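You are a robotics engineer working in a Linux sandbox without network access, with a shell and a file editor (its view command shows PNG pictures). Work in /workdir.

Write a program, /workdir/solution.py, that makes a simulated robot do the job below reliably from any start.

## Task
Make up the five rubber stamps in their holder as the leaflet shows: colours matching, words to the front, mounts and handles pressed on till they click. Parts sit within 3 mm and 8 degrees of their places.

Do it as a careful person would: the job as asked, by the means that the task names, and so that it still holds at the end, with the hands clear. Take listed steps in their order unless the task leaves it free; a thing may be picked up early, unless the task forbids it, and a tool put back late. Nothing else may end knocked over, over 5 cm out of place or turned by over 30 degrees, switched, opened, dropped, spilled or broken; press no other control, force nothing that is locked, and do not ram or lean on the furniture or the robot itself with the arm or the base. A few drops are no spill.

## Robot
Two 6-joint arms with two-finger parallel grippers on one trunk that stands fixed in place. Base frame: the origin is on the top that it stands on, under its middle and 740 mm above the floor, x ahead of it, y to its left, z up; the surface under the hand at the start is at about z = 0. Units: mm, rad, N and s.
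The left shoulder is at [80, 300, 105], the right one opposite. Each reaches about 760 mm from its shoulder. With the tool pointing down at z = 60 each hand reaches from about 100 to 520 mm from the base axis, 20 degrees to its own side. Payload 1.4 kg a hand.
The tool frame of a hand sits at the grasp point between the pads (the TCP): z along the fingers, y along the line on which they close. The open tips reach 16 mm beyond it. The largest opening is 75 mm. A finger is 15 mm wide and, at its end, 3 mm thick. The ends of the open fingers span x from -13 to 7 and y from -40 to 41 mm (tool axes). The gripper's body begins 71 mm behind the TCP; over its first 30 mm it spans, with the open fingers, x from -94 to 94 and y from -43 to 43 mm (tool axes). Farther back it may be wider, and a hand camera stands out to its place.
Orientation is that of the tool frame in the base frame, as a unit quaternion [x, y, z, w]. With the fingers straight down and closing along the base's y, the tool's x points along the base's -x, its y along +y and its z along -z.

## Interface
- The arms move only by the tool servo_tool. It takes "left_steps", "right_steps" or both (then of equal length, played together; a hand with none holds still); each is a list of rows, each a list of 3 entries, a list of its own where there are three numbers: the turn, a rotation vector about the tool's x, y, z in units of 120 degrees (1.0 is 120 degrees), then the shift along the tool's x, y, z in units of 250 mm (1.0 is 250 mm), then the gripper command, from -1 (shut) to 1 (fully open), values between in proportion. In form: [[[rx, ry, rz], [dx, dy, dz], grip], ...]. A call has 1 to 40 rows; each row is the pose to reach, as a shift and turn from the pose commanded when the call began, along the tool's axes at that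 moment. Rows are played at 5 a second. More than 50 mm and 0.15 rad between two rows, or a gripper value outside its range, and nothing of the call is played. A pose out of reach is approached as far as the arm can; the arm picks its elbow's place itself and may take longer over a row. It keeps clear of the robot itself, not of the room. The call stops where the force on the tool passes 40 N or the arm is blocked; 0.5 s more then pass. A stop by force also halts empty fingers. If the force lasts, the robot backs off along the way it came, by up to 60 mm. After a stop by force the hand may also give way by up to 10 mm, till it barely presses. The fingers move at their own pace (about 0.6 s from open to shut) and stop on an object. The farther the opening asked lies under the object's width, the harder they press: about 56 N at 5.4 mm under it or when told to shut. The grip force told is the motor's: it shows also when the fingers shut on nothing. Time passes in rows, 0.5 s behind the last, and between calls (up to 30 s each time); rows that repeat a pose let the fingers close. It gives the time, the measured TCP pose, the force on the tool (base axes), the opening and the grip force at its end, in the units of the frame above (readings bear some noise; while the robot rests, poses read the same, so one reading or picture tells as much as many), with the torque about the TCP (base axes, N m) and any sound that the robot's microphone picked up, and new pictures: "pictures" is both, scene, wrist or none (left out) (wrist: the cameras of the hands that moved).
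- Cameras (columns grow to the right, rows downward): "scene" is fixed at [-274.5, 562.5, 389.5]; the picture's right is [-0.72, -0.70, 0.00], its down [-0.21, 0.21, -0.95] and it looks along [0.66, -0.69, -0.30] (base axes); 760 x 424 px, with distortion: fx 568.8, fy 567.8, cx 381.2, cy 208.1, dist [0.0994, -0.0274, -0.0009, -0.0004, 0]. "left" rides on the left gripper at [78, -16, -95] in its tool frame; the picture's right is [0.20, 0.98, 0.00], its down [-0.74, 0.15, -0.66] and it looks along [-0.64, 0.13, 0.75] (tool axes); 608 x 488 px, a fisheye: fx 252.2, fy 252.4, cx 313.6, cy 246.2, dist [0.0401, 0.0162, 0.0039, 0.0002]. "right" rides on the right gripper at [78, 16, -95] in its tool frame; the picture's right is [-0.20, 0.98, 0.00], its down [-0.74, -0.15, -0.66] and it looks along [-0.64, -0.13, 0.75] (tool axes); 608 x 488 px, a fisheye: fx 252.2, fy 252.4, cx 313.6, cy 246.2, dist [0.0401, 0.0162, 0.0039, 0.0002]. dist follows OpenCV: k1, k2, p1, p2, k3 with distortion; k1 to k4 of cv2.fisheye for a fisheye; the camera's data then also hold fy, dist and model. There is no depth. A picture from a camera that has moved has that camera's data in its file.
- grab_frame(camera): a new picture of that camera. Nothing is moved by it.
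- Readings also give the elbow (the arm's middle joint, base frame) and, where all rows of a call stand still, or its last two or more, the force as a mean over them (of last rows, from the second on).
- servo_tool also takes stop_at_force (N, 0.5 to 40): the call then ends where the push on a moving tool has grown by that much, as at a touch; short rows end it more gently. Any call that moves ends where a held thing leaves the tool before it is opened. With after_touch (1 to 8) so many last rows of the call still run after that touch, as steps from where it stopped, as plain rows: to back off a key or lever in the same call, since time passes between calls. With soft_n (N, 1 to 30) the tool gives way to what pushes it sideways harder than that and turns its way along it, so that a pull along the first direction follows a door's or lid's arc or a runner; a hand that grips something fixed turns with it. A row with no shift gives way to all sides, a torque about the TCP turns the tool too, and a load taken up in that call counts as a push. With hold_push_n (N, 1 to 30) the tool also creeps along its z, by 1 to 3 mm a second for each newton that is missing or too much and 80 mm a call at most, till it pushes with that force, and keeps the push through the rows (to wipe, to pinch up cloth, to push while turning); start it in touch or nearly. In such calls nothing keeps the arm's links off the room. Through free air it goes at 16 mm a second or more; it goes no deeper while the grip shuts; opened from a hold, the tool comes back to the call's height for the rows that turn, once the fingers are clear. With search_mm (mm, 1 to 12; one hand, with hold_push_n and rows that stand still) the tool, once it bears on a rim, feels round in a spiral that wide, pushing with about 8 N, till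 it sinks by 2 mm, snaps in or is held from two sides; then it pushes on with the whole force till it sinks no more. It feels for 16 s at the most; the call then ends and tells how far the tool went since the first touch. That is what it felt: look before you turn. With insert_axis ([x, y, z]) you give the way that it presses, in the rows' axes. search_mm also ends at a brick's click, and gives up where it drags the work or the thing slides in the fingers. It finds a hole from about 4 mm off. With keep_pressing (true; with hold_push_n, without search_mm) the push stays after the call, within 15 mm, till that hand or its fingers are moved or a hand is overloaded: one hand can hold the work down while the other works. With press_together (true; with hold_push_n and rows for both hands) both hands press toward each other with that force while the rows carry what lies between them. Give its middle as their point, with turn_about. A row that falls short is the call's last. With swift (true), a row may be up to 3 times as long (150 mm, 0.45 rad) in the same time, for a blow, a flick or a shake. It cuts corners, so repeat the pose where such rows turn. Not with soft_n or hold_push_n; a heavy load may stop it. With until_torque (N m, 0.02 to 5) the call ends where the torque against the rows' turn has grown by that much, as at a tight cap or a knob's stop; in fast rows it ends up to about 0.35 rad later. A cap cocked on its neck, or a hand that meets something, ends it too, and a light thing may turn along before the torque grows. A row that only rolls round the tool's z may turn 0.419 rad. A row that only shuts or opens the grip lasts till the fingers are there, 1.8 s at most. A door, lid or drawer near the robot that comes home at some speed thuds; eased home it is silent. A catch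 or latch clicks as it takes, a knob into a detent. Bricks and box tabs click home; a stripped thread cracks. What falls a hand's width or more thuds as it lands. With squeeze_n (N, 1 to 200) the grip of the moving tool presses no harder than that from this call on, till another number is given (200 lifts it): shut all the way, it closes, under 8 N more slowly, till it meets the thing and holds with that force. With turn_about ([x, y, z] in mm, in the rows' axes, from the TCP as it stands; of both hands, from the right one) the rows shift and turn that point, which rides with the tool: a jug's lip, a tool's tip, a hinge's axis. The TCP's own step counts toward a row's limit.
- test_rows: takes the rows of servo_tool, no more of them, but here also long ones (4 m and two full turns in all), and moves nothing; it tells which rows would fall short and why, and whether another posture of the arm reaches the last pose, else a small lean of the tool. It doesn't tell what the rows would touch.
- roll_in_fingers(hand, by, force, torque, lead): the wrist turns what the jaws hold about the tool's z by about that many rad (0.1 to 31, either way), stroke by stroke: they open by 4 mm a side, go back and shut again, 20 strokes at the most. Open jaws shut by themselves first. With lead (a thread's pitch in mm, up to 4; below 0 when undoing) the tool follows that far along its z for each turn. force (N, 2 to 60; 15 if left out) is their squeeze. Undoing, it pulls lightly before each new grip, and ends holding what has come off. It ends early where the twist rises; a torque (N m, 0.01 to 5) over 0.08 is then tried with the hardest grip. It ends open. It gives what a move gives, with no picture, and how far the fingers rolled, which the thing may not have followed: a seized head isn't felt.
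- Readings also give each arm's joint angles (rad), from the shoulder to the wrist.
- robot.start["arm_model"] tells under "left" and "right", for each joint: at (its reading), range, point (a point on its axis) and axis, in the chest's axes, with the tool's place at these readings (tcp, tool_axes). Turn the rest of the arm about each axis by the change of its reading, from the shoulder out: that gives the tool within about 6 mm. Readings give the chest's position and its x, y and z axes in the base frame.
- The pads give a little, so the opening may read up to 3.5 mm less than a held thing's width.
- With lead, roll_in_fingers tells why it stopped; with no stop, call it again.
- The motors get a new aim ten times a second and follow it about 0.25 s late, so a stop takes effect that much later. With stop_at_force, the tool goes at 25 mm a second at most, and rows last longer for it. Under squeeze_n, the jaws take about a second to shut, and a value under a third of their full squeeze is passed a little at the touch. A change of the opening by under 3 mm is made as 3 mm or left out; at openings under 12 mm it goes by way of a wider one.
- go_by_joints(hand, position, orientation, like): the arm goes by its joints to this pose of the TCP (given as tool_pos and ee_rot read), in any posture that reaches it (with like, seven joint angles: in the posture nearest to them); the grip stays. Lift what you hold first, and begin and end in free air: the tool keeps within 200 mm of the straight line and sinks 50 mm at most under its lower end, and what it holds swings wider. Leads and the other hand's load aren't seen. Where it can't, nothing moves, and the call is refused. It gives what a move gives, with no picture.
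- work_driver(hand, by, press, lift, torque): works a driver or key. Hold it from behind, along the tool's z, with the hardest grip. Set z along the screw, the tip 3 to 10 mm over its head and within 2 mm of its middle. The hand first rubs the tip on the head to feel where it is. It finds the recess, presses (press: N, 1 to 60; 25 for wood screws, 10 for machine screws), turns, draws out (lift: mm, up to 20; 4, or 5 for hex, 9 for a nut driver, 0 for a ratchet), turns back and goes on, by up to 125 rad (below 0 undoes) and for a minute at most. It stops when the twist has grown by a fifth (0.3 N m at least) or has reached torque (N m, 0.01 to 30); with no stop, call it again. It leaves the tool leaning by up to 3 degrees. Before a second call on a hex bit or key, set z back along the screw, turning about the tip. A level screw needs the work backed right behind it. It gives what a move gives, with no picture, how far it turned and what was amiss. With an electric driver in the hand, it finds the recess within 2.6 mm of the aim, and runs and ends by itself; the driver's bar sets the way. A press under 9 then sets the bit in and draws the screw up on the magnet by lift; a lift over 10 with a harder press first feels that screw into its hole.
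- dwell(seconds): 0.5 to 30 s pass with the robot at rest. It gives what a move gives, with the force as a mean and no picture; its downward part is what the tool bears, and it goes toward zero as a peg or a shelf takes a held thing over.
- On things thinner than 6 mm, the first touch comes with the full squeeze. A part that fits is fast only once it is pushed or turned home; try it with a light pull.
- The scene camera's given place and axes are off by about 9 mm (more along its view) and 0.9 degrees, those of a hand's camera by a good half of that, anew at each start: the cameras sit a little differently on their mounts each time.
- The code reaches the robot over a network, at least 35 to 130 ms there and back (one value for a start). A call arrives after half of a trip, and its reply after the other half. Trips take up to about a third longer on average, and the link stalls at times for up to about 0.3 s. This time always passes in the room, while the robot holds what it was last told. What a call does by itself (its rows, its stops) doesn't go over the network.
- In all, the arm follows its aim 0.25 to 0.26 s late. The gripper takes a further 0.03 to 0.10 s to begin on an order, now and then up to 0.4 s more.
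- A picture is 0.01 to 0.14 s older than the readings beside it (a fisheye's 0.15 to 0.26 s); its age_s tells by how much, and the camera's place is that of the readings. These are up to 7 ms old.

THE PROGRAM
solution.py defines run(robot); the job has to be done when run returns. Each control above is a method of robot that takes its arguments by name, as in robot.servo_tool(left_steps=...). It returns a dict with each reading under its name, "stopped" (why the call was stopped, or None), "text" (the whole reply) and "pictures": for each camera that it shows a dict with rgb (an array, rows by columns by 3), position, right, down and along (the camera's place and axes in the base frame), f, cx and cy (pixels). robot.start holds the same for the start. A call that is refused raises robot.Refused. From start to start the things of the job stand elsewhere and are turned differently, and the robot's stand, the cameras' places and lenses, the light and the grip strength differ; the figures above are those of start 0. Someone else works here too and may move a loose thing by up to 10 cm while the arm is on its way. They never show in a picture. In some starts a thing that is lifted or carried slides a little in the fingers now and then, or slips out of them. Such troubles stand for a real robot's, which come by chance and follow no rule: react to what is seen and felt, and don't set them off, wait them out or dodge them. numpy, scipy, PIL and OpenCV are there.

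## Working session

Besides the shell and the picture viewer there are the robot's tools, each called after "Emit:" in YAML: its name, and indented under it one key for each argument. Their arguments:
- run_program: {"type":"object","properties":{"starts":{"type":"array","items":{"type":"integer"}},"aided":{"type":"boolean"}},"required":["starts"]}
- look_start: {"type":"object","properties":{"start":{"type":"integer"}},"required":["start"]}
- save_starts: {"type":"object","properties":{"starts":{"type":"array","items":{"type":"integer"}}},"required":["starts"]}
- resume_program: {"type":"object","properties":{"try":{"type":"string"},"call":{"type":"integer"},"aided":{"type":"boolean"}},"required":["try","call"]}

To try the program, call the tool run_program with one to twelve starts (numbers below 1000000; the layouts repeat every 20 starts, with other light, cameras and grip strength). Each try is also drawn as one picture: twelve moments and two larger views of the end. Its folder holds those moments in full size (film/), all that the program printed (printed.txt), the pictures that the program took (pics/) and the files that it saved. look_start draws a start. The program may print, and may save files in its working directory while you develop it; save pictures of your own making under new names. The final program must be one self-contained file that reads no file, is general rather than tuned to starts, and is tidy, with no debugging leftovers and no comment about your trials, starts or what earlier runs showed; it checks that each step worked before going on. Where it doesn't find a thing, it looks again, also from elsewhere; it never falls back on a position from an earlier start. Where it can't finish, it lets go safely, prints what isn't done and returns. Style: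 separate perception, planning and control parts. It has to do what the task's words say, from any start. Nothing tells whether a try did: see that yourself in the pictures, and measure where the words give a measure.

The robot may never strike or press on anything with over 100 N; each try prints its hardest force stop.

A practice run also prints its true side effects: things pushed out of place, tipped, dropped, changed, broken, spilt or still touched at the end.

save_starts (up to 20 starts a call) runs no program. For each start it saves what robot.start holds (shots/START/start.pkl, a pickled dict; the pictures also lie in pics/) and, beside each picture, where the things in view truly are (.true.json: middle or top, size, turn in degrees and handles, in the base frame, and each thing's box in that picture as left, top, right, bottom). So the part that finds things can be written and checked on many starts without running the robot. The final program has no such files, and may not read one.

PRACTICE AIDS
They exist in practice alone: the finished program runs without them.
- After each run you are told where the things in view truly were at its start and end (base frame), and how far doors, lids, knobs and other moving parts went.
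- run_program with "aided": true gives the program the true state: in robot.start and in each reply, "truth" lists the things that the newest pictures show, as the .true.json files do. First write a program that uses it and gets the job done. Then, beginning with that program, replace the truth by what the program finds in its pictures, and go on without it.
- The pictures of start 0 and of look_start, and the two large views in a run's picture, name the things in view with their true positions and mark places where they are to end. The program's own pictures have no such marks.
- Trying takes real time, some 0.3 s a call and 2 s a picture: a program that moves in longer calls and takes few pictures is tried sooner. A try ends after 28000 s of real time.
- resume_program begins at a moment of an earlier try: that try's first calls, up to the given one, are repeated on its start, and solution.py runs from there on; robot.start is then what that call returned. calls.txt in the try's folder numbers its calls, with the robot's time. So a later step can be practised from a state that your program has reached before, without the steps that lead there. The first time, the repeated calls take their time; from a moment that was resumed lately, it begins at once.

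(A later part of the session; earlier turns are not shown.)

Emit:
run_program:
  starts: [110,111,112,113,118,124,126,128]

```text
start 110: the program ran to its end; ended at 1259 s after 775 calls; force stops 0; side effects: none; picture: runs/032_start110/film.png
truly, at the start (base frame, mm): stamp holder middle [269.0, -163.0, 10.0], turned -110.0 degrees; blue stamp die middle [498.0, 296.0, 8.0], turned -83.0 degrees; red stamp die middle [405.0, 75.0, 8.0], turned 97.0 degrees; green stamp die middle [454.0, 144.0, 8.0], turned 68.0 degrees; yellow stamp die middle [574.0, 213.0, 8.0], turned 89.0 degrees; white stamp die middle [300.0, 75.0, 8.0], turned 89.0 degrees; received stamp mount middle [456.0, -433.0, 9.0], turned -54.0 degrees; blue stamp handle middle [409.0, -188.0, 35.0], turned -92.0 degrees; urgent stamp mount middle [405.0, -517.0, 9.0], turned 129.0 degrees; red stamp handle middle [415.0, -3.0, 35.0], turned -92.0 degrees; copy stamp mount middle [377.0, -379.0, 9.0], turned -95.0 degrees; green stamp handle middle [406.0, -250.0, 35.0], turned -92.0 degrees; paid stamp mount middle [469.0, -357.0, 9.0], turned -98.0 degrees; yellow stamp handle middle [413.0, -64.0, 35.0], turned -92.0 degrees; void stamp mount middle [268.0, -428.0, 9.0], turned 56.0 degrees; white stamp handle middle [411.0, -126.0, 35.0], turned -92.0 degrees
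truly, at the end (base frame, mm): stamp holder middle [269.0, -163.0, 10.0], turned -110.0 degrees; blue stamp die middle [312.0, -43.0, 24.0], turned -110.0 degrees; red stamp die middle [286.0, -112.0, 24.0], turned -110.0 degrees; green stamp die middle [263.0, -177.0, 24.0], turned -110.0 degrees; yellow stamp die middle [242.0, -237.0, 24.0], turned -110.0 degrees; white stamp die middle [221.0, -292.0, 24.0], turned -110.0 degrees; received stamp mount middle [312.0, -43.0, 35.0], turned -111.0 degrees; blue stamp handle middle [312.0, -43.0, 63.0], turned -141.0 degrees; urgent stamp mount middle [286.0, -112.0, 35.0], turned -110.0 degrees; red stamp handle middle [286.0, -112.0, 63.0], turned -94.0 degrees; copy stamp mount middle [263.0, -177.0, 35.0], turned -110.0 degrees; green stamp handle middle [263.0, -177.0, 63.0], turned 25.0 degrees; paid stamp mount middle [242.0, -237.0, 35.0], turned -111.0 degrees; yellow stamp handle middle [242.0, -237.0, 63.0], turned -141.0 degrees; void stamp mount middle [221.0, -292.0, 35.0], turned -111.0 degrees; white stamp handle middle [221.0, -292.0, 63.0], turned -125.0 degrees
All five stamps are made up.
real 1002 calls 775 looks 123

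start 111: the program ran to its end; ended at 1245 s after 765 calls; force stops 0; side effects: none; picture: runs/032_start111/film.png
truly, at the start (base frame, mm): stamp holder middle [247.0, -220.0, 10.0], turned -90.0 degrees; blue stamp die middle [325.0, 70.0, 8.0], turned -23.0 degrees; red stamp die middle [435.0, -243.0, 8.0], turned 98.0 degrees; green stamp die middle [352.0, 196.0, 8.0], turned 67.0 degrees; yellow stamp die middle [506.0, 209.0, 8.0], turned -151.0 degrees; white stamp die middle [210.0, 173.0, 8.0], turned 151.0 degrees; received stamp mount middle [408.0, -359.0, 9.0], turned -26.0 degrees; blue stamp handle middle [352.0, -198.0, 35.0], turned -90.0 degrees; urgent stamp mount middle [485.0, -535.0, 9.0], turned 105.0 degrees; red stamp handle middle [352.0, -12.0, 35.0], turned -90.0 degrees; copy stamp mount middle [166.0, -317.0, 9.0], turned -71.0 degrees; green stamp handle middle [352.0, -260.0, 35.0], turned -90.0 degrees; paid stamp mount middle [370.0, -431.0, 9.0], turned -87.0 degrees; yellow stamp handle middle [352.0, -74.0, 35.0], turned -90.0 degrees; white stamp handle middle [352.0, -136.0, 35.0], turned -90.0 degrees; handle block middle [352.0, -136.0, 8.0], turned -90.0 degrees
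truly, at the end (base frame, mm): stamp holder middle [247.0, -220.0, 10.0], turned -90.0 degrees; blue stamp die middle [247.0, -94.0, 24.0], turned -90.0 degrees; red stamp die middle [246.0, -168.0, 24.0], turned -90.0 degrees; green stamp die middle [247.0, -235.0, 24.0], turned -90.0 degrees; yellow stamp die middle [246.0, -300.0, 24.0], turned -90.0 degrees; white stamp die middle [246.0, -358.0, 24.0], turned -90.0 degrees; received stamp mount middle [247.0, -94.0, 35.0], turned -90.0 degrees; blue stamp handle middle [247.0, -94.0, 63.0], turned -135.0 degrees; urgent stamp mount middle [246.0, -168.0, 35.0], turned -91.0 degrees; red stamp handle middle [246.0, -168.0, 63.0], turned 179.0 degrees; copy stamp mount middle [247.0, -235.0, 35.0], turned -90.0 degrees; green stamp handle middle [247.0, -235.0, 63.0], turned -30.0 degrees; paid stamp mount middle [246.0, -300.0, 35.0], turned -91.0 degrees; yellow stamp handle middle [246.0, -300.0, 63.0], turned -31.0 degrees; void stamp mount middle [246.0, -358.0, 35.0], turned -90.0 degrees; white stamp handle middle [246.0, -358.0, 63.0], turned -165.0 degrees
All five stamps are made up.
real 949 calls 765 looks 121

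start 112: the program ran to its end; ended at 1200 s after 756 calls; force stops 0; side effects: none; picture: runs/032_start112/film.png
truly, at the start (base frame, mm): stamp holder middle [281.0, -100.0, 10.0], turned -45.0 degrees; blue stamp die middle [-78.0, 144.0, 8.0], turned -12.0 degrees; red stamp die middle [154.0, 111.0, 8.0], turned -117.0 degrees; green stamp die middle [38.0, 94.0, 8.0], turned 41.0 degrees; yellow stamp die middle [87.0, -105.0, 8.0], turned -54.0 degrees; white stamp die middle [100.0, 148.0, 8.0], turned -103.0 degrees; received stamp mount middle [552.0, -301.0, 9.0], turned 50.0 degrees; blue stamp handle middle [412.0, -43.0, 35.0], turned -40.0 degrees; urgent stamp mount middle [652.0, -286.0, 9.0], turned -14.0 degrees; red stamp handle middle [269.0, 75.0, 35.0], turned -40.0 degrees; copy stamp mount middle [325.0, -305.0, 9.0], turned -14.0 degrees; green stamp handle middle [460.0, -83.0, 35.0], turned -40.0 degrees; paid stamp mount middle [480.0, -217.0, 9.0], turned -37.0 degrees; yellow stamp handle middle [317.0, 36.0, 35.0], turned -40.0 degrees; void stamp mount middle [546.0, -387.0, 9.0], turned -22.0 degrees; white stamp handle middle [365.0, -4.0, 35.0], turned -40.0 degrees
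truly, at the end (base frame, mm): stamp holder middle [281.0, -100.0, 10.0], turned -45.0 degrees; blue stamp die middle [191.0, -9.0, 24.0], turned -45.0 degrees; red stamp die middle [244.0, -63.0, 24.0], turned -45.0 degrees; green stamp die middle [292.0, -110.0, 24.0], turned -45.0 degrees; yellow stamp die middle [337.0, -155.0, 24.0], turned -45.0 degrees; white stamp die middle [379.0, -196.0, 24.0], turned -45.0 degrees; received stamp mount middle [191.0, -9.0, 35.0], turned -45.0 degrees; blue stamp handle middle [191.0, -9.0, 63.0], turned -61.0 degrees; urgent stamp mount middle [244.0, -63.0, 35.0], turned -45.0 degrees; copy stamp mount middle [292.0, -110.0, 35.0], turned -45.0 degrees; green stamp handle middle [292.0, -110.0, 63.0], turned 105.0 degrees; paid stamp mount middle [337.0, -155.0, 35.0], turned -45.0 degrees; yellow stamp handle middle [337.0, -155.0, 63.0], turned -60.0 degrees; void stamp mount middle [379.0, -196.0, 35.0], turned -45.0 degrees; white stamp handle middle [379.0, -196.0, 63.0], turned 0.0 degrees; leaflet middle [484.0, 115.0, 133.0], turned -43.0 degrees
All five stamps are made up.
real 951 calls 756 looks 121

start 113: the program ran to its end; ended at 1267 s after 750 calls; force stops 0; side effects: none; picture: runs/032_start113/film.png
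truly, at the start (base frame, mm): stamp holder middle [258.0, -131.0, 10.0], turned -44.0 degrees; blue stamp die middle [133.0, 122.0, 8.0], turned -81.0 degrees; red stamp die middle [150.0, 221.0, 8.0], turned 19.0 degrees; green stamp die middle [263.0, 70.0, 8.0], turned -17.0 degrees; yellow stamp die middle [14.0, -161.0, 8.0], turned -60.0 degrees; white stamp die middle [-85.0, 164.0, 8.0], turned -13.0 degrees; received stamp mount middle [487.0, -192.0, 9.0], turned -28.0 degrees; blue stamp handle middle [360.0, -124.0, 35.0], turned -45.0 degrees; urgent stamp mount middle [580.0, -292.0, 9.0], turned -37.0 degrees; red stamp handle middle [228.0, 8.0, 35.0], turned -45.0 degrees; copy stamp mount middle [282.0, -294.0, 9.0], turned -41.0 degrees; green stamp handle middle [404.0, -168.0, 35.0], turned -45.0 degrees; paid stamp mount middle [517.0, -319.0, 9.0], turned 138.0 degrees; yellow stamp handle middle [272.0, -36.0, 35.0], turned -45.0 degrees; void stamp mount middle [450.0, -470.0, 9.0], turned 24.0 degrees; white stamp handle middle [316.0, -80.0, 35.0], turned -45.0 degrees
truly, at the end (base frame, mm): stamp holder middle [258.0, -131.0, 10.0], turned -44.0 degrees; red stamp die middle [220.0, -94.0, 24.0], turned -45.0 degrees; green stamp die middle [269.0, -142.0, 24.0], turned -45.0 degrees; yellow stamp die middle [315.0, -186.0, 24.0], turned -44.0 degrees; white stamp die middle [356.0, -227.0, 24.0], turned -45.0 degrees; blue stamp handle middle [167.0, -42.0, 63.0], turned 30.0 degrees; urgent stamp mount middle [220.0, -94.0, 35.0], turned -44.0 degrees; copy stamp mount middle [269.0, -142.0, 35.0], turned -44.0 degrees; green stamp handle middle [269.0, -142.0, 63.0], turned 30.0 degrees; paid stamp mount middle [315.0,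 -186.0, 35.0], turned -45.0 degrees; yellow stamp handle middle [315.0, -186.0, 63.0], turned -15.0 degrees; void stamp mount middle [356.0, -227.0, 35.0], turned -45.0 degrees; white stamp handle middle [356.0, -227.0, 63.0], turned -45.0 degrees; leaflet middle [467.0, 71.0, 133.0], turned -45.0 degrees; handle block middle [315.0, -81.0, 8.0], turned -45.0 degrees
yellow die: there is no clear path
yellow die: there is no clear path
All five stamps are made up.
real 1054 calls 750 looks 118

start 118: the program ran to its end; ended at 1273 s after 757 calls; force stops 0; side effects: none; picture: runs/032_start118/film.png
truly, at the start (base frame, mm): stamp holder middle [323.0, -234.0, 10.0], turned -44.0 degrees; red stamp die middle [191.0, 114.0, 8.0], turned -122.0 degrees; green stamp die middle [371.0, -32.0, 8.0], turned 150.0 degrees; yellow stamp die middle [1.0, 141.0, 8.0], turned -173.0 degrees; white stamp die middle [92.0, 122.0, 8.0], turned -124.0 degrees; received stamp mount middle [557.0, -277.0, 9.0], turned -73.0 degrees; blue stamp handle middle [415.0, -176.0, 35.0], turned -41.0 degrees; urgent stamp mount middle [591.0, -368.0, 9.0], turned -42.0 degrees; red stamp handle middle [274.0, -54.0, 35.0], turned -41.0 degrees; copy stamp mount middle [471.0, -415.0, 9.0], turned -33.0 degrees; green stamp handle middle [462.0, -216.0, 35.0], turned -41.0 degrees; paid stamp mount middle [513.0, -340.0, 9.0], turned 124.0 degrees; yellow stamp handle middle [321.0, -95.0, 35.0], turned -41.0 degrees; void stamp mount middle [424.0, -483.0, 9.0], turned -26.0 degrees; white stamp handle middle [368.0, -135.0, 35.0], turned -41.0 degrees; handle block middle [368.0, -135.0, 8.0], turned -41.0 degrees
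truly, at the end (base frame, mm): stamp holder middle [323.0, -234.0, 10.0], turned -44.0 degrees; blue stamp die middle [231.0, -145.0, 24.0], turned -44.0 degrees; red stamp die middle [285.0, -197.0, 24.0], turned -44.0 degrees; green stamp die middle [334.0, -245.0, 24.0], turned -44.0 degrees; yellow stamp die middle [381.0, -289.0, 24.0], turned -44.0 degrees; white stamp die middle [422.0, -328.0, 24.0], turned -44.0 degrees; received stamp mount middle [231.0, -145.0, 35.0], turned -44.0 degrees; blue stamp handle middle [231.0, -145.0, 63.0], turned 77.0 degrees; urgent stamp mount middle [285.0, -197.0, 35.0], turned -44.0 degrees; red stamp handle middle [285.0, -197.0, 63.0], turned -134.0 degrees; copy stamp mount middle [334.0, -245.0, 35.0], turned -44.0 degrees; green stamp handle middle [334.0, -245.0, 63.0], turned -44.0 degrees; paid stamp mount middle [381.0, -289.0, 35.0], turned -44.0 degrees; yellow stamp handle middle [381.0, -289.0, 63.0], turned 137.0 degrees; void stamp mount middle [422.0, -328.0, 35.0], turned -44.0 degrees; white stamp handle middle [422.0, -328.0, 63.0], turned 122.0 degrees
All five stamps are made up.
real 950 calls 757 looks 118

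start 124: the program ran to its end; ended at 1326 s after 808 calls; force stops 0; side effects: none; picture: runs/032_start124/film.png
truly, at the start (base frame, mm): stamp holder middle [334.0, -194.0, 10.0], turned -92.0 degrees; blue stamp die middle [502.0, 78.0, 8.0], turned 72.0 degrees; red stamp die middle [236.0, -108.0, 8.0], turned -4.0 degrees; green stamp die middle [440.0, 12.0, 8.0], turned -116.0 degrees; yellow stamp die middle [434.0, 161.0, 8.0], turned -108.0 degrees; white stamp die middle [246.0, 124.0, 8.0], turned -121.0 degrees; received stamp mount middle [505.0, -510.0, 9.0], turned -93.0 degrees; blue stamp handle middle [424.0, -325.0, 35.0], turned -89.0 degrees; urgent stamp mount middle [412.0, -629.0, 9.0], turned -100.0 degrees; red stamp handle middle [419.0, -139.0, 35.0], turned -89.0 degrees; copy stamp mount middle [274.0, -499.0, 9.0], turned -153.0 degrees; green stamp handle middle [425.0, -387.0, 35.0], turned -89.0 degrees; paid stamp mount middle [366.0, -512.0, 9.0], turned -78.0 degrees; yellow stamp handle middle [421.0, -201.0, 35.0], turned -89.0 degrees; void stamp mount middle [314.0, -600.0, 9.0], turned -179.0 degrees; white stamp handle middle [422.0, -263.0, 35.0], turned -89.0 degrees
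truly, at the end (base frame, mm): stamp holder middle [334.0, -194.0, 10.0], turned -92.0 degrees; blue stamp die middle [340.0, -67.0, 24.0], turned -92.0 degrees; red stamp die middle [337.0, -141.0, 24.0], turned -92.0 degrees; green stamp die middle [334.0, -209.0, 24.0], turned -92.0 degrees; yellow stamp die middle [331.0, -272.0, 24.0], turned -92.0 degrees; white stamp die middle [328.0, -331.0, 24.0], turned -92.0 degrees; received stamp mount middle [340.0, -67.0, 35.0], turned -92.0 degrees; blue stamp handle middle [340.0, -67.0, 63.0], turned -137.0 degrees; urgent stamp mount middle [337.0, -141.0, 35.0], turned -91.0 degrees; red stamp handle middle [337.0, -141.0, 63.0], turned -61.0 degrees; copy stamp mount middle [334.0, -209.0, 35.0], turned -93.0 degrees; green stamp handle middle [334.0, -209.0, 63.0], turned 171.0 degrees; paid stamp mount middle [331.0, -272.0, 35.0], turned -92.0 degrees; yellow stamp handle middle [331.0, -272.0, 63.0], turned 13.0 degrees; void stamp mount middle [328.0, -331.0, 35.0], turned -93.0 degrees; white stamp handle middle [328.0, -331.0, 63.0], turned -63.0 degrees
green handle: it does not go in
All five stamps are made up.
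real 974 calls 808 looks 133

start 126: the program ran to its end; ended at 1303 s after 769 calls; force stops 0; side effects: none; picture: runs/032_start126/film.png
truly, at the start (base frame, mm): stamp holder middle [311.0, -226.0, 10.0], turned -83.0 degrees; blue stamp die middle [492.0, 164.0, 8.0], turned -65.0 degrees; red stamp die middle [194.0, -143.0, 8.0], turned 4.0 degrees; green stamp die middle [302.0, 85.0, 8.0], turned -109.0 degrees; yellow stamp die middle [231.0, 75.0, 8.0], turned 87.0 degrees; white stamp die middle [374.0, 24.0, 8.0], turned 77.0 degrees; blue stamp handle middle [415.0, -286.0, 35.0], turned -89.0 degrees; urgent stamp mount middle [405.0, -581.0, 9.0], turned -65.0 degrees; red stamp handle middle [413.0, -100.0, 35.0], turned -89.0 degrees; copy stamp mount middle [212.0, -506.0, 9.0], turned -49.0 degrees; green stamp handle middle [415.0, -348.0, 35.0], turned -89.0 degrees; paid stamp mount middle [461.0, -490.0, 9.0], turned -105.0 degrees; yellow stamp handle middle [413.0, -162.0, 35.0], turned -89.0 degrees; void stamp mount middle [193.0, -597.0, 9.0], turned 128.0 degrees; white stamp handle middle [414.0, -224.0, 35.0], turned -89.0 degrees; handle block middle [414.0, -224.0, 8.0], turned -89.0 degrees
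truly, at the end (base frame, mm): stamp holder middle [311.0, -226.0, 10.0], turned -83.0 degrees; blue stamp die middle [296.0, -100.0, 24.0], turned -83.0 degrees; red stamp die middle [304.0, -174.0, 24.0], turned -83.0 degrees; green stamp die middle [313.0, -243.0, 24.0], turned -83.0 degrees; yellow stamp die middle [322.0, -305.0, 24.0], turned -83.0 degrees; white stamp die middle [328.0, -364.0, 24.0], turned -83.0 degrees; received stamp mount middle [296.0, -100.0, 35.0], turned -83.0 degrees; blue stamp handle middle [296.0, -100.0, 63.0], turned -98.0 degrees; urgent stamp mount middle [304.0, -174.0, 35.0], turned -83.0 degrees; red stamp handle middle [304.0, -174.0, 63.0], turned 97.0 degrees; copy stamp mount middle [313.0, -243.0, 35.0], turned -83.0 degrees; green stamp handle middle [313.0, -243.0, 63.0], turned -173.0 degrees; paid stamp mount middle [322.0, -305.0, 35.0], turned -83.0 degrees; yellow stamp handle middle [322.0, -305.0, 63.0], turned 27.0 degrees; void stamp mount middle [328.0, -364.0, 35.0], turned -83.0 degrees; white stamp handle middle [328.0, -364.0, 63.0], turned 67.0 degrees
yellow handle: it does not click
All five stamps are made up.
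real 964 calls 769 looks 125

start 128: the program ran to its end; ended at 1266 s after 751 calls; force stops 0; side effects: none; picture: runs/032_start128/film.png
truly, at the start (base frame, mm): stamp holder middle [313.0, -199.0, 10.0], turned -90.0 degrees; blue stamp die middle [198.0, -47.0, 8.0], turned 48.0 degrees; red stamp die middle [476.0, 103.0, 8.0], turned -69.0 degrees; green stamp die middle [189.0, -210.0, 8.0], turned 125.0 degrees; yellow stamp die middle [273.0, 101.0, 8.0], turned 129.0 degrees; white stamp die middle [426.0, 213.0, 8.0], turned 116.0 degrees; received stamp mount middle [529.0, -459.0, 9.0], turned -125.0 degrees; blue stamp handle middle [409.0, -340.0, 35.0], turned -95.0 degrees; urgent stamp mount middle [401.0, -573.0, 9.0], turned -82.0 degrees; red stamp handle middle [426.0, -155.0, 35.0], turned -95.0 degrees; copy stamp mount middle [244.0, -513.0, 9.0], turned -69.0 degrees; green stamp handle middle [403.0, -402.0, 35.0], turned -95.0 degrees; paid stamp mount middle [441.0, -475.0, 9.0], turned -56.0 degrees; yellow stamp handle middle [421.0, -217.0, 35.0], turned -95.0 degrees; void stamp mount middle [307.0, -551.0, 9.0], turned -84.0 degrees; white stamp handle middle [415.0, -278.0, 35.0], turned -95.0 degrees
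truly, at the end (base frame, mm): stamp holder middle [313.0, -199.0, 10.0], turned -90.0 degrees; blue stamp die middle [311.0, -72.0, 24.0], turned -90.0 degrees; red stamp die middle [313.0, -146.0, 24.0], turned -90.0 degrees; green stamp die middle [312.0, -214.0, 24.0], turned -90.0 degrees; yellow stamp die middle [314.0, -278.0, 24.0], turned -90.0 degrees; white stamp die middle [314.0, -336.0, 24.0], turned -90.0 degrees; received stamp mount middle [311.0, -72.0, 35.0], turned -90.0 degrees; blue stamp handle middle [311.0, -72.0, 63.0], turned -89.0 degrees; urgent stamp mount middle [313.0, -146.0, 35.0], turned -90.0 degrees; red stamp handle middle [313.0, -146.0, 63.0], turned -90.0 degrees; copy stamp mount middle [312.0, -214.0, 35.0], turned -90.0 degrees; green stamp handle middle [312.0, -214.0, 63.0], turned -104.0 degrees; paid stamp mount middle [314.0, -278.0, 35.0], turned -90.0 degrees; yellow stamp handle middle [314.0, -278.0, 63.0], turned -105.0 degrees; void stamp mount middle [314.0, -336.0, 35.0], turned -90.0 degrees; white stamp handle middle [314.0, -336.0, 63.0], turned -60.0 degrees
All five stamps are made up.
real 967 calls 751 looks 121
```

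```bash
cd /workdir/runs; awk '/== yellow die/{f=1} /== white die/{f=0} f' 032_start113/log.txt | cut -c1-150 | grep -v "^      " | head -30; echo; awk '/== green handle/{n++; if(n==1) f=1} /SETBACK/{if(f){print; exit}} f' 032_start124/log.txt | cut -c1-130 | head -64
```

```text
== yellow die call 200 t 0 real 567
  look 36 r view<look_closely dy:39/40
  located yellow die [  13.2 -157.     5.6] tilt 0 head -60 False [28, 23, 38, 14]
  !! SETBACK yellow die there is no clear path
== yellow die call 207 t 358 real 613
  !! SETBACK yellow die there is no clear path
== yellow die call 207 t 358 real 643
  look 37 l pick H:72/103 dy:56/59 R:26/45 L:9/17 db:53/60 dr:43/44
  grip left [   6. -148.   22.] lean 30 w 36.0 hold [-12.2  -1.7  22. ] room 0.73
  down 2.8>2.8 1.4>1.3 1.1>1.1 1.1>1.0
  look 38 l grip dy:54/57 H:47/85 R:15/21 L:12/16 db:42/47 dr:42/42 hr:38/43
  gripped 34.7 inhand [-0.5  1.8 -0.7 -0.7 -0.3 13.8]
  look 39 l check_hold<check_hold dy:21/24 H:37/37 db:13/20 dr:22/22 dg:15/16 mg:84/87
    before  after  inhand [ 1.9  2.4  2.7 -1.7 -0.7 15. ] w 34.7
  let_go None [ 130.1 -168.9    2.1] clicks 0
== yellow die call 240 t 451 real 687
  look 40 r pick H:77/95 dy:39/39 R:30/30 dr:42/42 dg:34/34 mg:57/57 hy:27/32 hw:21/24
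  grip right [ 127. -170.   22.] lean 0 w 36.0 hold [-0.  -0.  22.3] room 0.58
  down 3.4>3.4 1.5>1.5 0.1>0.1
  look 41 r grip dy:47/48 H:59/81 dr:29/29 dg:14/14 mg:56/57
  gripped 35.0 inhand [ 0.5 -0.1  0.4 -0.1 -0.  -0. ]
  look 42 r check_hold<check_hold dy:30/30 H:106/106 R:49/52 L:19/23 db:30/40 dr:35/35 dg:12/14 mb:75/81 mg:74/79 hb:53/56 hg:38/56 hw:25/27
    before [-0.3 -1.2 42.1  0.2  0.1 -0.2] after [-2.9 -0.5 41.8 -0.1  0.8 -0.1] inhand [-0.2  0.   0.5 -0.3  0.2 -0. ] w 35.0
  look 43 r check_hold<check_hold dy:29/29 H:91/94 R:40/44 L:4/21 dr:39/39 dg:30/36 mb:49/59 mg:92/99 hb:53/56 hg:48/56
    before [-0.1  0.4  7.3  0.1 -0.2 -0.1] after [-0.5 -0.1  7.   0.   0.2 -0.1] inhand [-0.3  0.1  0.5 -0.4  0.3  0.1] w 35.0
  seated [ 0.6 -0.1  0.5  0.3 -0.2  0.2]
  let_go holder [ 314.5 -184.1   16.2] clicks 0
  look 44 r finish_part H:162/165 dy:38/39 R:89/91 L:10/18 db:29/40 dr:39/39 dg:31/36 mb:82/86 mg:73/80 hb:54/56 hr:16/16 hg:38/56 hy:16/22
  check True [ 0.3 -0.5 -0.1  0.1  0.1 -0.1]

== green handle call 603 t 0 real 812
  look 100 r pick H:56/77 hg:31/45 R:39/59 L:3/13 dg:10/14 mg:40/44 my:79/92 mw:56/56 hw:34/49
  grip right [ 425. -391.   59.] lean 0 w 26.6 hold [-0.1  0.  53. ] room 0.32
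  down 2.6>2.5 1.9>1.8 0.5>0.5
  look 101 r grip hg:36/51 H:50/65 R:41/56 my:71/92 mw:56/56 hw:25/37
  gripped 25.0 inhand [ 0.4 -0.1 -0.   0.  -0.1 -0. ]
  look 102 r check_hold<check_hold hg:24/37 H:67/72 R:84/91 L:27/32 mr:21/22 mg:58/67 hr:25/28 hy:34/43 hw:53/56
    before [-2.6 -0.  46.2 -0.5  0.6 -0.2] after [-3.1  0.6 46.3 -0.5  0.3 -0.3] inhand [ 0.2 -0.5  0.2 -0.  -0.4 -0. ] w 25.0
  look 103 r check_hold<check_hold hg:20/30 H:62/62 R:90/96 L:26/29 mr:21/21 mg:31/43 hr:30/34 hy:35/49 hw:50/56
    before [ 0.9 -0.1 13.  -0.1  0.2  0.2] after [-0.9  1.4  9.3  0.9  2.7  0.1] inhand [-1.4  0.5 -3.6  1.   2.  -0. ] w 25.0
      631 [-0.1  0.8  3.1 -0.2 -0.1  0.1] F [-0.3 -0.3  0.1] 
      632 [-0.2  0.5 -1.5 -0.2 -0.1  0.1] F [ 0.4 -0.3  0. ] 
  look 104 r has_entered H:59/60 R:92/95 L:23/26 mr:20/21 mg:21/40 hr:30/34 hy:38/51 hw:53/56 hg:22/24
    entered False
  look 105 r check_hold<check_hold hg:24/32 H:63/65 R:90/98 L:26/29 mr:22/22 mg:40/43 hr:34/34 hy:37/49 hw:51/54
    before [ 0.1 -0.5 13.5 -0.4 -0.  -0.1] after [-0.8  0.9 13.  -1.1 -1.  -0.5] inhand [-1.4  0.8 -4.1  0.4  0.9 -0. ] w 25.0
      639 [ 0.   0.2  5.8  0.2 -0.1  0.1] F [-0.2  0.6  2.8] 
      640 [ 0.2 -0.3  5.5  0.1 -0.1  0.1] F [ 1.7 -0.5  7.3] 
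      641 [-0.1 -0.5  5.  -0.5  0.1  0.1] F [-0.2 -0.3  9.2] 
  look 106 r has_entered H:60/61 R:93/98 L:25/28 mr:21/21 mg:29/41 hr:31/34 hy:35/49 hw:54/56 hg:20/32
    entered False
  look 107 r check_hold<check_hold hg:23/33 H:62/62 R:91/95 L:26/29 mr:20/21 mg:38/43 hr:30/34 hy:38/47 hw:54/56
    before [-0.6  0.3 12.3  0.2 -0.1 -0. ] after [-0.2  1.  12.6  0.1 -0.3 -0.3] inhand [-1.2  0.7 -3.8  0.4  0.4 -0. ] w 25.0
      648 [ 0.4  0.2  6.  -0.1 -0.1 -0.1] F [-0.7 -0.8  2.2] 
      649 [ 0.3 -0.   5.7 -0.4  0.1 -0.1] F [ 0.5 -1.1  6.1] 
      650 [ 0.1 -0.3  5.3 -0.8  0.1 -0.2] F [-0.3 -1.  10.4] 
  look 108 r has_entered H:61/64 R:93/98 L:27/29 mr:19/21 mg:31/41 mw:12/13 hr:32/34 hy:36/49 hw:54/56 hg:21/29
    entered False
  look 109 r check_hold<check_hold hg:28/38 H:64/64 R:94/98 L:27/29 mr:19/22 mg:37/47 hr:31/34 hy:40/49 hw:53/56
    before [-0.2  0.7 12.4 -0.1  0.2 -0.2] after [ 0.3  1.4 13.2 -1.   0.1 -0.3] inhand [-0.8  0.6 -2.9 -0.4  0.3 -0. ] w 25.0
      657 [-0.4 -0.6  7.  -0.3 -0.1  0.1] F [ 1.6 -0.6  3.2] 
      658 [-0.3 -0.9  6.7 -0.6 -0.1  0.1] F [-0.6 -1.3  7. ] 
      659 [-0.1 -1.   6.4 -0.9 -0.3  0.1] F [ 0.7 -1.2  9.2] 
  look 110 r has_entered H:60/62 R:89/94 L:26/28 mr:19/21 mg:32/40 mw:12/13 hr:28/34 hy:37/49 hw:53/56 hg:23/29
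    entered False
  !! SETBACK green handle it does not go in
```

```bash
cd /workdir/runs; awk '/== yellow handle/{n++; if(n==1) f=1} /== white handle/{f=0} f' 032_start126/log.txt | cut -c1-130 | head -50; echo ...; awk '/SETBACK/{f=1} /== yellow handle/{f=0} f' 032_start124/log.txt | cut -c1-130 | head -30
```

```text
== yellow handle call 625 t 0 real 833
  look 104 r pick H:55/94 hy:30/49 R:45/50 L:15/16 mr:73/77 mg:54/59 my:50/58 hr:49/53 hg:50/56 hw:34/34
  grip right [ 415. -159.   59.] lean 0 w 26.6 hold [-0.1 -0.  53. ] room 0.47
  down 3.0>3.0 1.8>1.8 0.0>0.0
  look 105 r grip hy:32/50 H:49/78 R:31/34 L:20/24 dr:15/23 mb:26/27 mr:78/84 mg:57/61 my:44/53 hr:54/56 hg:51/54 hw:34/34
  gripped 25.2 inhand [ 0.3  0.1  0.4  0.  -0.2 -0. ]
  look 106 r check_hold<check_hold hy:30/38 H:95/120 R:81/82 L:26/29 mb:13/18 mr:32/36 mg:34/43 my:43/45 mw:37/40 hb:49/52 hr:47/5
    before [ 2.2 -0.8 46.  -0.1 -0.3  0.7] after [ 4.   0.8 41.9  0.8 -1.   1. ] inhand [ 2.1  1.  -3.8  1.1 -0.9 -0. ] w 25.2
  look 107 r check_hold<check_hold hy:28/37 H:97/123 R:57/62 L:20/23 dg:18/18 mb:18/20 mr:41/45 mg:37/45 my:21/24 mw:37/40 hb:55/5
    before [-1.4 -0.3 13.2 -0.   0.3 -0.4] after [-0.9 -0.8 12.6 -0.3  0.2 -0.4] inhand [ 2.7  1.1 -4.4  0.9 -0.9 -0. ] w 25.2
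      654 [ 0.6  0.4  5.1  0.  -0.1  0.4] F [1.1 0.  2.6] 
      655 [ 0.7  0.2  4.7  0.  -0.1  0.4] F [ 1.  -0.1  5.7] 
      656 [ 0.7 -0.1  4.1 -0.3 -0.6  0.3] F [1.2 0.1 8.8] 
  look 108 r has_entered H:92/128 R:55/59 L:20/23 dg:18/19 mb:17/17 mr:39/45 mg:38/45 my:11/23 mw:36/40 hb:50/54 hr:45/54 hg:52/54
    entered True
  seated [ 0.1 -0.6  3.9 -0.3 -0.6  0.4]
      659 [ 0.3  0.7  1.6  0.  -0.8  0.3] F [-1.2 -0.6 24.5] 
      660 [-2.   1.5 -0.1  0.  -0.2  0.3] F [-0.2  0.  27.5] 
      661 [-2.4  1.1 -2.6  0.1  0.2  0.4] F [-0.5 -0.7 30.6] 
      662 [-2.6  1.  -3.1  0.   0.3  0.3] F [ 0.1  0.4 32. ] 
      663 [ 0.1 -1.4  3.9 -0.6 -0.7  0.2] F [-0.2  0.2  7.5] 
  !! SETBACK yellow handle it does not click
  look 109 r check_hold<check_hold hy:30/38 H:81/133 L:35/36 db:25/25 dr:26/26 dg:36/36 mb:8/20 mr:23/29 mg:37/48 hb:13/13 hr:36/4
    before [-132.   240.4    0.8   19.7  -39.8   -7.2] after [-132.7  240.    -0.4   19.4  -39.5   -7. ] inhand [ 3.1  1.2 -4.9  0
      673 [-113.7  247.9  -32.7   20.1  -40.2   -7.2] F [ 0.7 -0.2  1.9] 
  let_go None [177.6 -72.5   1.4] clicks 0
== yellow handle call 677 t 1125 real 872
  look 110 r view<look_closely H:62/82 hy:22/49 R:44/46 dg:17/19 mb:37/48 mr:45/48 mg:38/50 hb:50/54 hr:41/54 hg:18/26
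  look 111 l view<look_closely H:74/96 hy:47/54 db:12/17 dr:17/18 mb:33/45 mr:46/52 mg:21/25 my:23/27 hb:36/42 hr:52/55 hg:51/54
  located yellow handle [155.1 -81.8  11.7] tilt 81 head -150 True [24, 33, -3, 6, 25, 28, 29, -9, 11, 36, 1, -7]
  look 112 r pick H:62/128 hy:25/34 L:36/46 db:18/18 dr:25/26 dg:36/36 mr:16/24 mg:30/40 hb:24/25 hr:18/18 hg:38/42
  grip right [140. -91.  23.] lean 44 w 26.6 hold [-7.  -0.  52.1] room 0.40
  down 3.0>2.9 1.3>1.2 0.5>0.5
  look 113 r grip hy:22/28 H:19/35 L:29/35 dr:24/26 dg:34/36 dy:31/40 mr:17/24 mg:25/40 my:27/44 hr:30/31 hg:37/42
  gripped 25.2 inhand [ 0.3 -0.1 -0.4 -0.1  0.1 -0.1]
  look 114 r check_hold<check_hold hy:13/13 H:80/94 R:101/121 L:27/28 mr:31/35 mg:33/37 my:18/18 mw:29/31 hb:52/56 hr:41/54 hg:29/
    before [-14.2   1.   38.7   0.5  -0.   -0.3] after [-14.4   1.4  39.1   0.5  -0.4  -0.2] inhand [-0.3 -0.1 -0.1 -0.1 -0.3 -0.1
  look 115 r check_hold<check_hold hy:12/13 H:101/111 R:93/121 L:8/25 mr:29/34 mg:31/37 mw:22/22 hb:48/52 hr:43/56 hg:31/47 hw:41/
    before [-0.4  0.9 12.7 -0.2  0.  -0.1] after [-1.4  0.7 12.5 -0.1  0.  -0.2] inhand [-0.3 -0.1 -0.  -0.1 -0.3 -0.1] w 25.2
      716 [ 0.4 -0.7  3.2 -0.1  0.1  0. ] F [-0.3  0.3  0.7] 
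      717 [ 1.5 -1.5  1.7 -0.3 -0.4  0.1] F [ 0.2 -0.9  2.5] 
  look 116 r has_entered H:94/105 R:92/120 L:10/23 mr:22/28 mg:30/37 mw:17/17 hb:43/47 hr:44/58 hg:36/49 hw:41/53 hy:12/13
    entered True
  seated [ 0.5 -1.2  1.8 -0.3 -0.3  0.1]
   call 720 servo_tool None ['heard: snap']
      720 [-2.8 -2.3 -4.4 -0.6  1.  -0. ] F [-0.3  0.4 17.3] 
      721 [ 2.  -1.   1.3 -0.2 -0.6  0.3] F [-0.6 -0.3  0.5] 
  let_go yellow mount [ 323.8 -300.5   35.6] clicks 1
  look 117 r finish_part H:102/107 hy:22/28 R:96/121 L:25/29 mr:31/36 mg:30/37 my:14/16 mw:21/22 hb:52/56 hr:43/54 hg:32/45 hw:39/
  check True [  0.2   0.   -0.    0.2   0.1 135. ]
...
  !! SETBACK green handle it does not go in
  look 111 r check_hold<check_hold hg:28/37 H:67/103 L:21/22 db:18/20 dr:22/27 dg:30/37 dy:27/40 mr:12/29 mg:27/48 my:38/54 mw:13/
    before [195.   28.6   0.1 -28.5  45.6 115.1] after [195.5  32.3   0.3 -26.6  45.1 115.4] inhand [ 0.2 -0.2 -1.2  0.  -1.4 -0. 
      670 [196.7  11.6 -31.8 -29.   46.3 115. ] F [-0.1 -0.1  0.7] 
  let_go None [233.6 -43.6   2.6] clicks 0
== green handle call 674 t 1100 real 868
  look 112 r view<look_closely H:57/81 hg:19/49 R:29/30 dg:15/19 mb:16/25 mr:32/47 mg:54/70 hb:24/24 hr:49/56 hy:47/54
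  look 113 l view<look_closely H:55/76 hg:47/53 R:18/21 L:21/21 db:4/17 dr:11/17 mb:56/81 mr:38/41 hb:45/54 hr:36/37 hy:46/54
  located green handle [213.5 -56.5  11.2] tilt 80 head -127 True [47, 32, 45, 13, 12, 20, 0, -6, 34, -14, -10, 19]
  look 114 r pick H:61/95 hg:28/37 L:26/26 db:21/21 dr:23/27 dg:30/36 dy:38/40 mb:11/18 mr:10/22 mg:19/40 my:32/44 hb:30/33 hr:14/
  grip right [198. -65.  23.] lean 44 w 26.6 hold [-7.5  0.5 52.2] room 0.44
  down 3.0>2.9 1.3>1.3 0.9>0.9 0.3>0.3
  look 115 r grip hg:24/34 H:47/62 dr:23/26 dg:34/37 dy:25/31 mr:11/24 mg:8/40 my:17/36 hr:25/26 hy:31/40
  gripped 25.0 inhand [ 0.6 -0.2  1.4 -0.1 -0.5  0. ]
  look 116 r check_hold<check_hold hg:16/16 H:66/78 R:113/118 L:25/29 mg:15/16 my:53/64 mw:56/62 hb:25/28 hr:10/15 hy:39/51 hw:41/
    before [-15.5   1.   41.2   0.1  -0.1  -0.3] after [-16.3   1.9  41.   -0.   -0.7  -0.1] inhand [ 0.5 -0.3  1.4 -0.2 -0.9  0. 
  look 117 r check_hold<check_hold hg:17/18 H:67/75 R:100/111 L:21/26 my:47/63 mw:54/62 hb:9/14 hy:36/49 hw:43/51
    before [-0.3  0.2 13.4  0.1  0.2 -0.1] after [-0.1  0.3 13.1  0.3  0.2 -0.2] inhand [ 0.6 -0.2  1.4 -0.2 -1.   0. ] w 25.0
      713 [-0.5 -0.5  3.1 -0.4  0.  -0.1] F [ 0.4 -1.   0.9] 
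      714 [ 0.9 -0.2  1.6 -0.1 -0.4 -0.2] F [ 0.1 -0.1  1.2] 
  look 118 r has_entered H:69/74 R:99/109 L:21/25 my:52/73 mw:54/62 hb:14/15 hy:42/52 hw:46/52 hg:19/19
    entered True
  seated [ 0.5 -0.2  1.7 -0.1 -0.5 -0.2]
   call 717 servo_tool None ['heard: snap']
      717 [-1.6 -0.7 -3.5 -0.   0.4  0. ] F [-1.8 -0.5 17.9] 
      718 [ 2.1 -1.   0.7 -0.2 -0.8 -0.2] F [-1.5 -0.5  0.7] 
  let_go green mount [ 336.5 -214.6   34.9] clicks 1
  look 119 r finish_part H:88/95 hg:25/28 R:105/108 L:25/30 mr:35/47 my:45/62 mw:55/62 hr:17/23 hy:40/51 hw:43/51
  check True [ 0.1 -0.1 -0.   0.2  0.2 60. ]
```

```bash
cd /workdir && ls && wc -l src/* && grep -n "barred" src/*.py | head -30
```

```text
dev
lay.py
lay.txt
pics
plotlay.py
runs
shots
solution.py
src
src_v1
start0
   133 src/a_geometry.py
   290 src/b_shapes.py
    84 src/c_kinematics.py
   219 src/d_world.py
   266 src/e_vision.py
   573 src/f_perception.py
   478 src/g_planning.py
   162 src/h_control.py
   416 src/i_job.py
  2621 total
src/d_world.py:59:        self.barred = {side: [] for side in SIDES}
src/g_planning.py:142:        own += [100 * norm((joints - barred) * (1, 1, 1, 0.5, 0.5, 0.2), axis=1) - 12 for barred in self.world.barred[self.side]]
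src/h_control.py:70:            self.world.barred[self.side].append(inverse(self.side, poses[int(short[1]) - 1]))
src/i_job.py:67:            self.world.barred[arm.side].append(joints)
src/i_job.py:371:        setbacks, self.world.barred = 0, {side: [] for side in SIDES}
```

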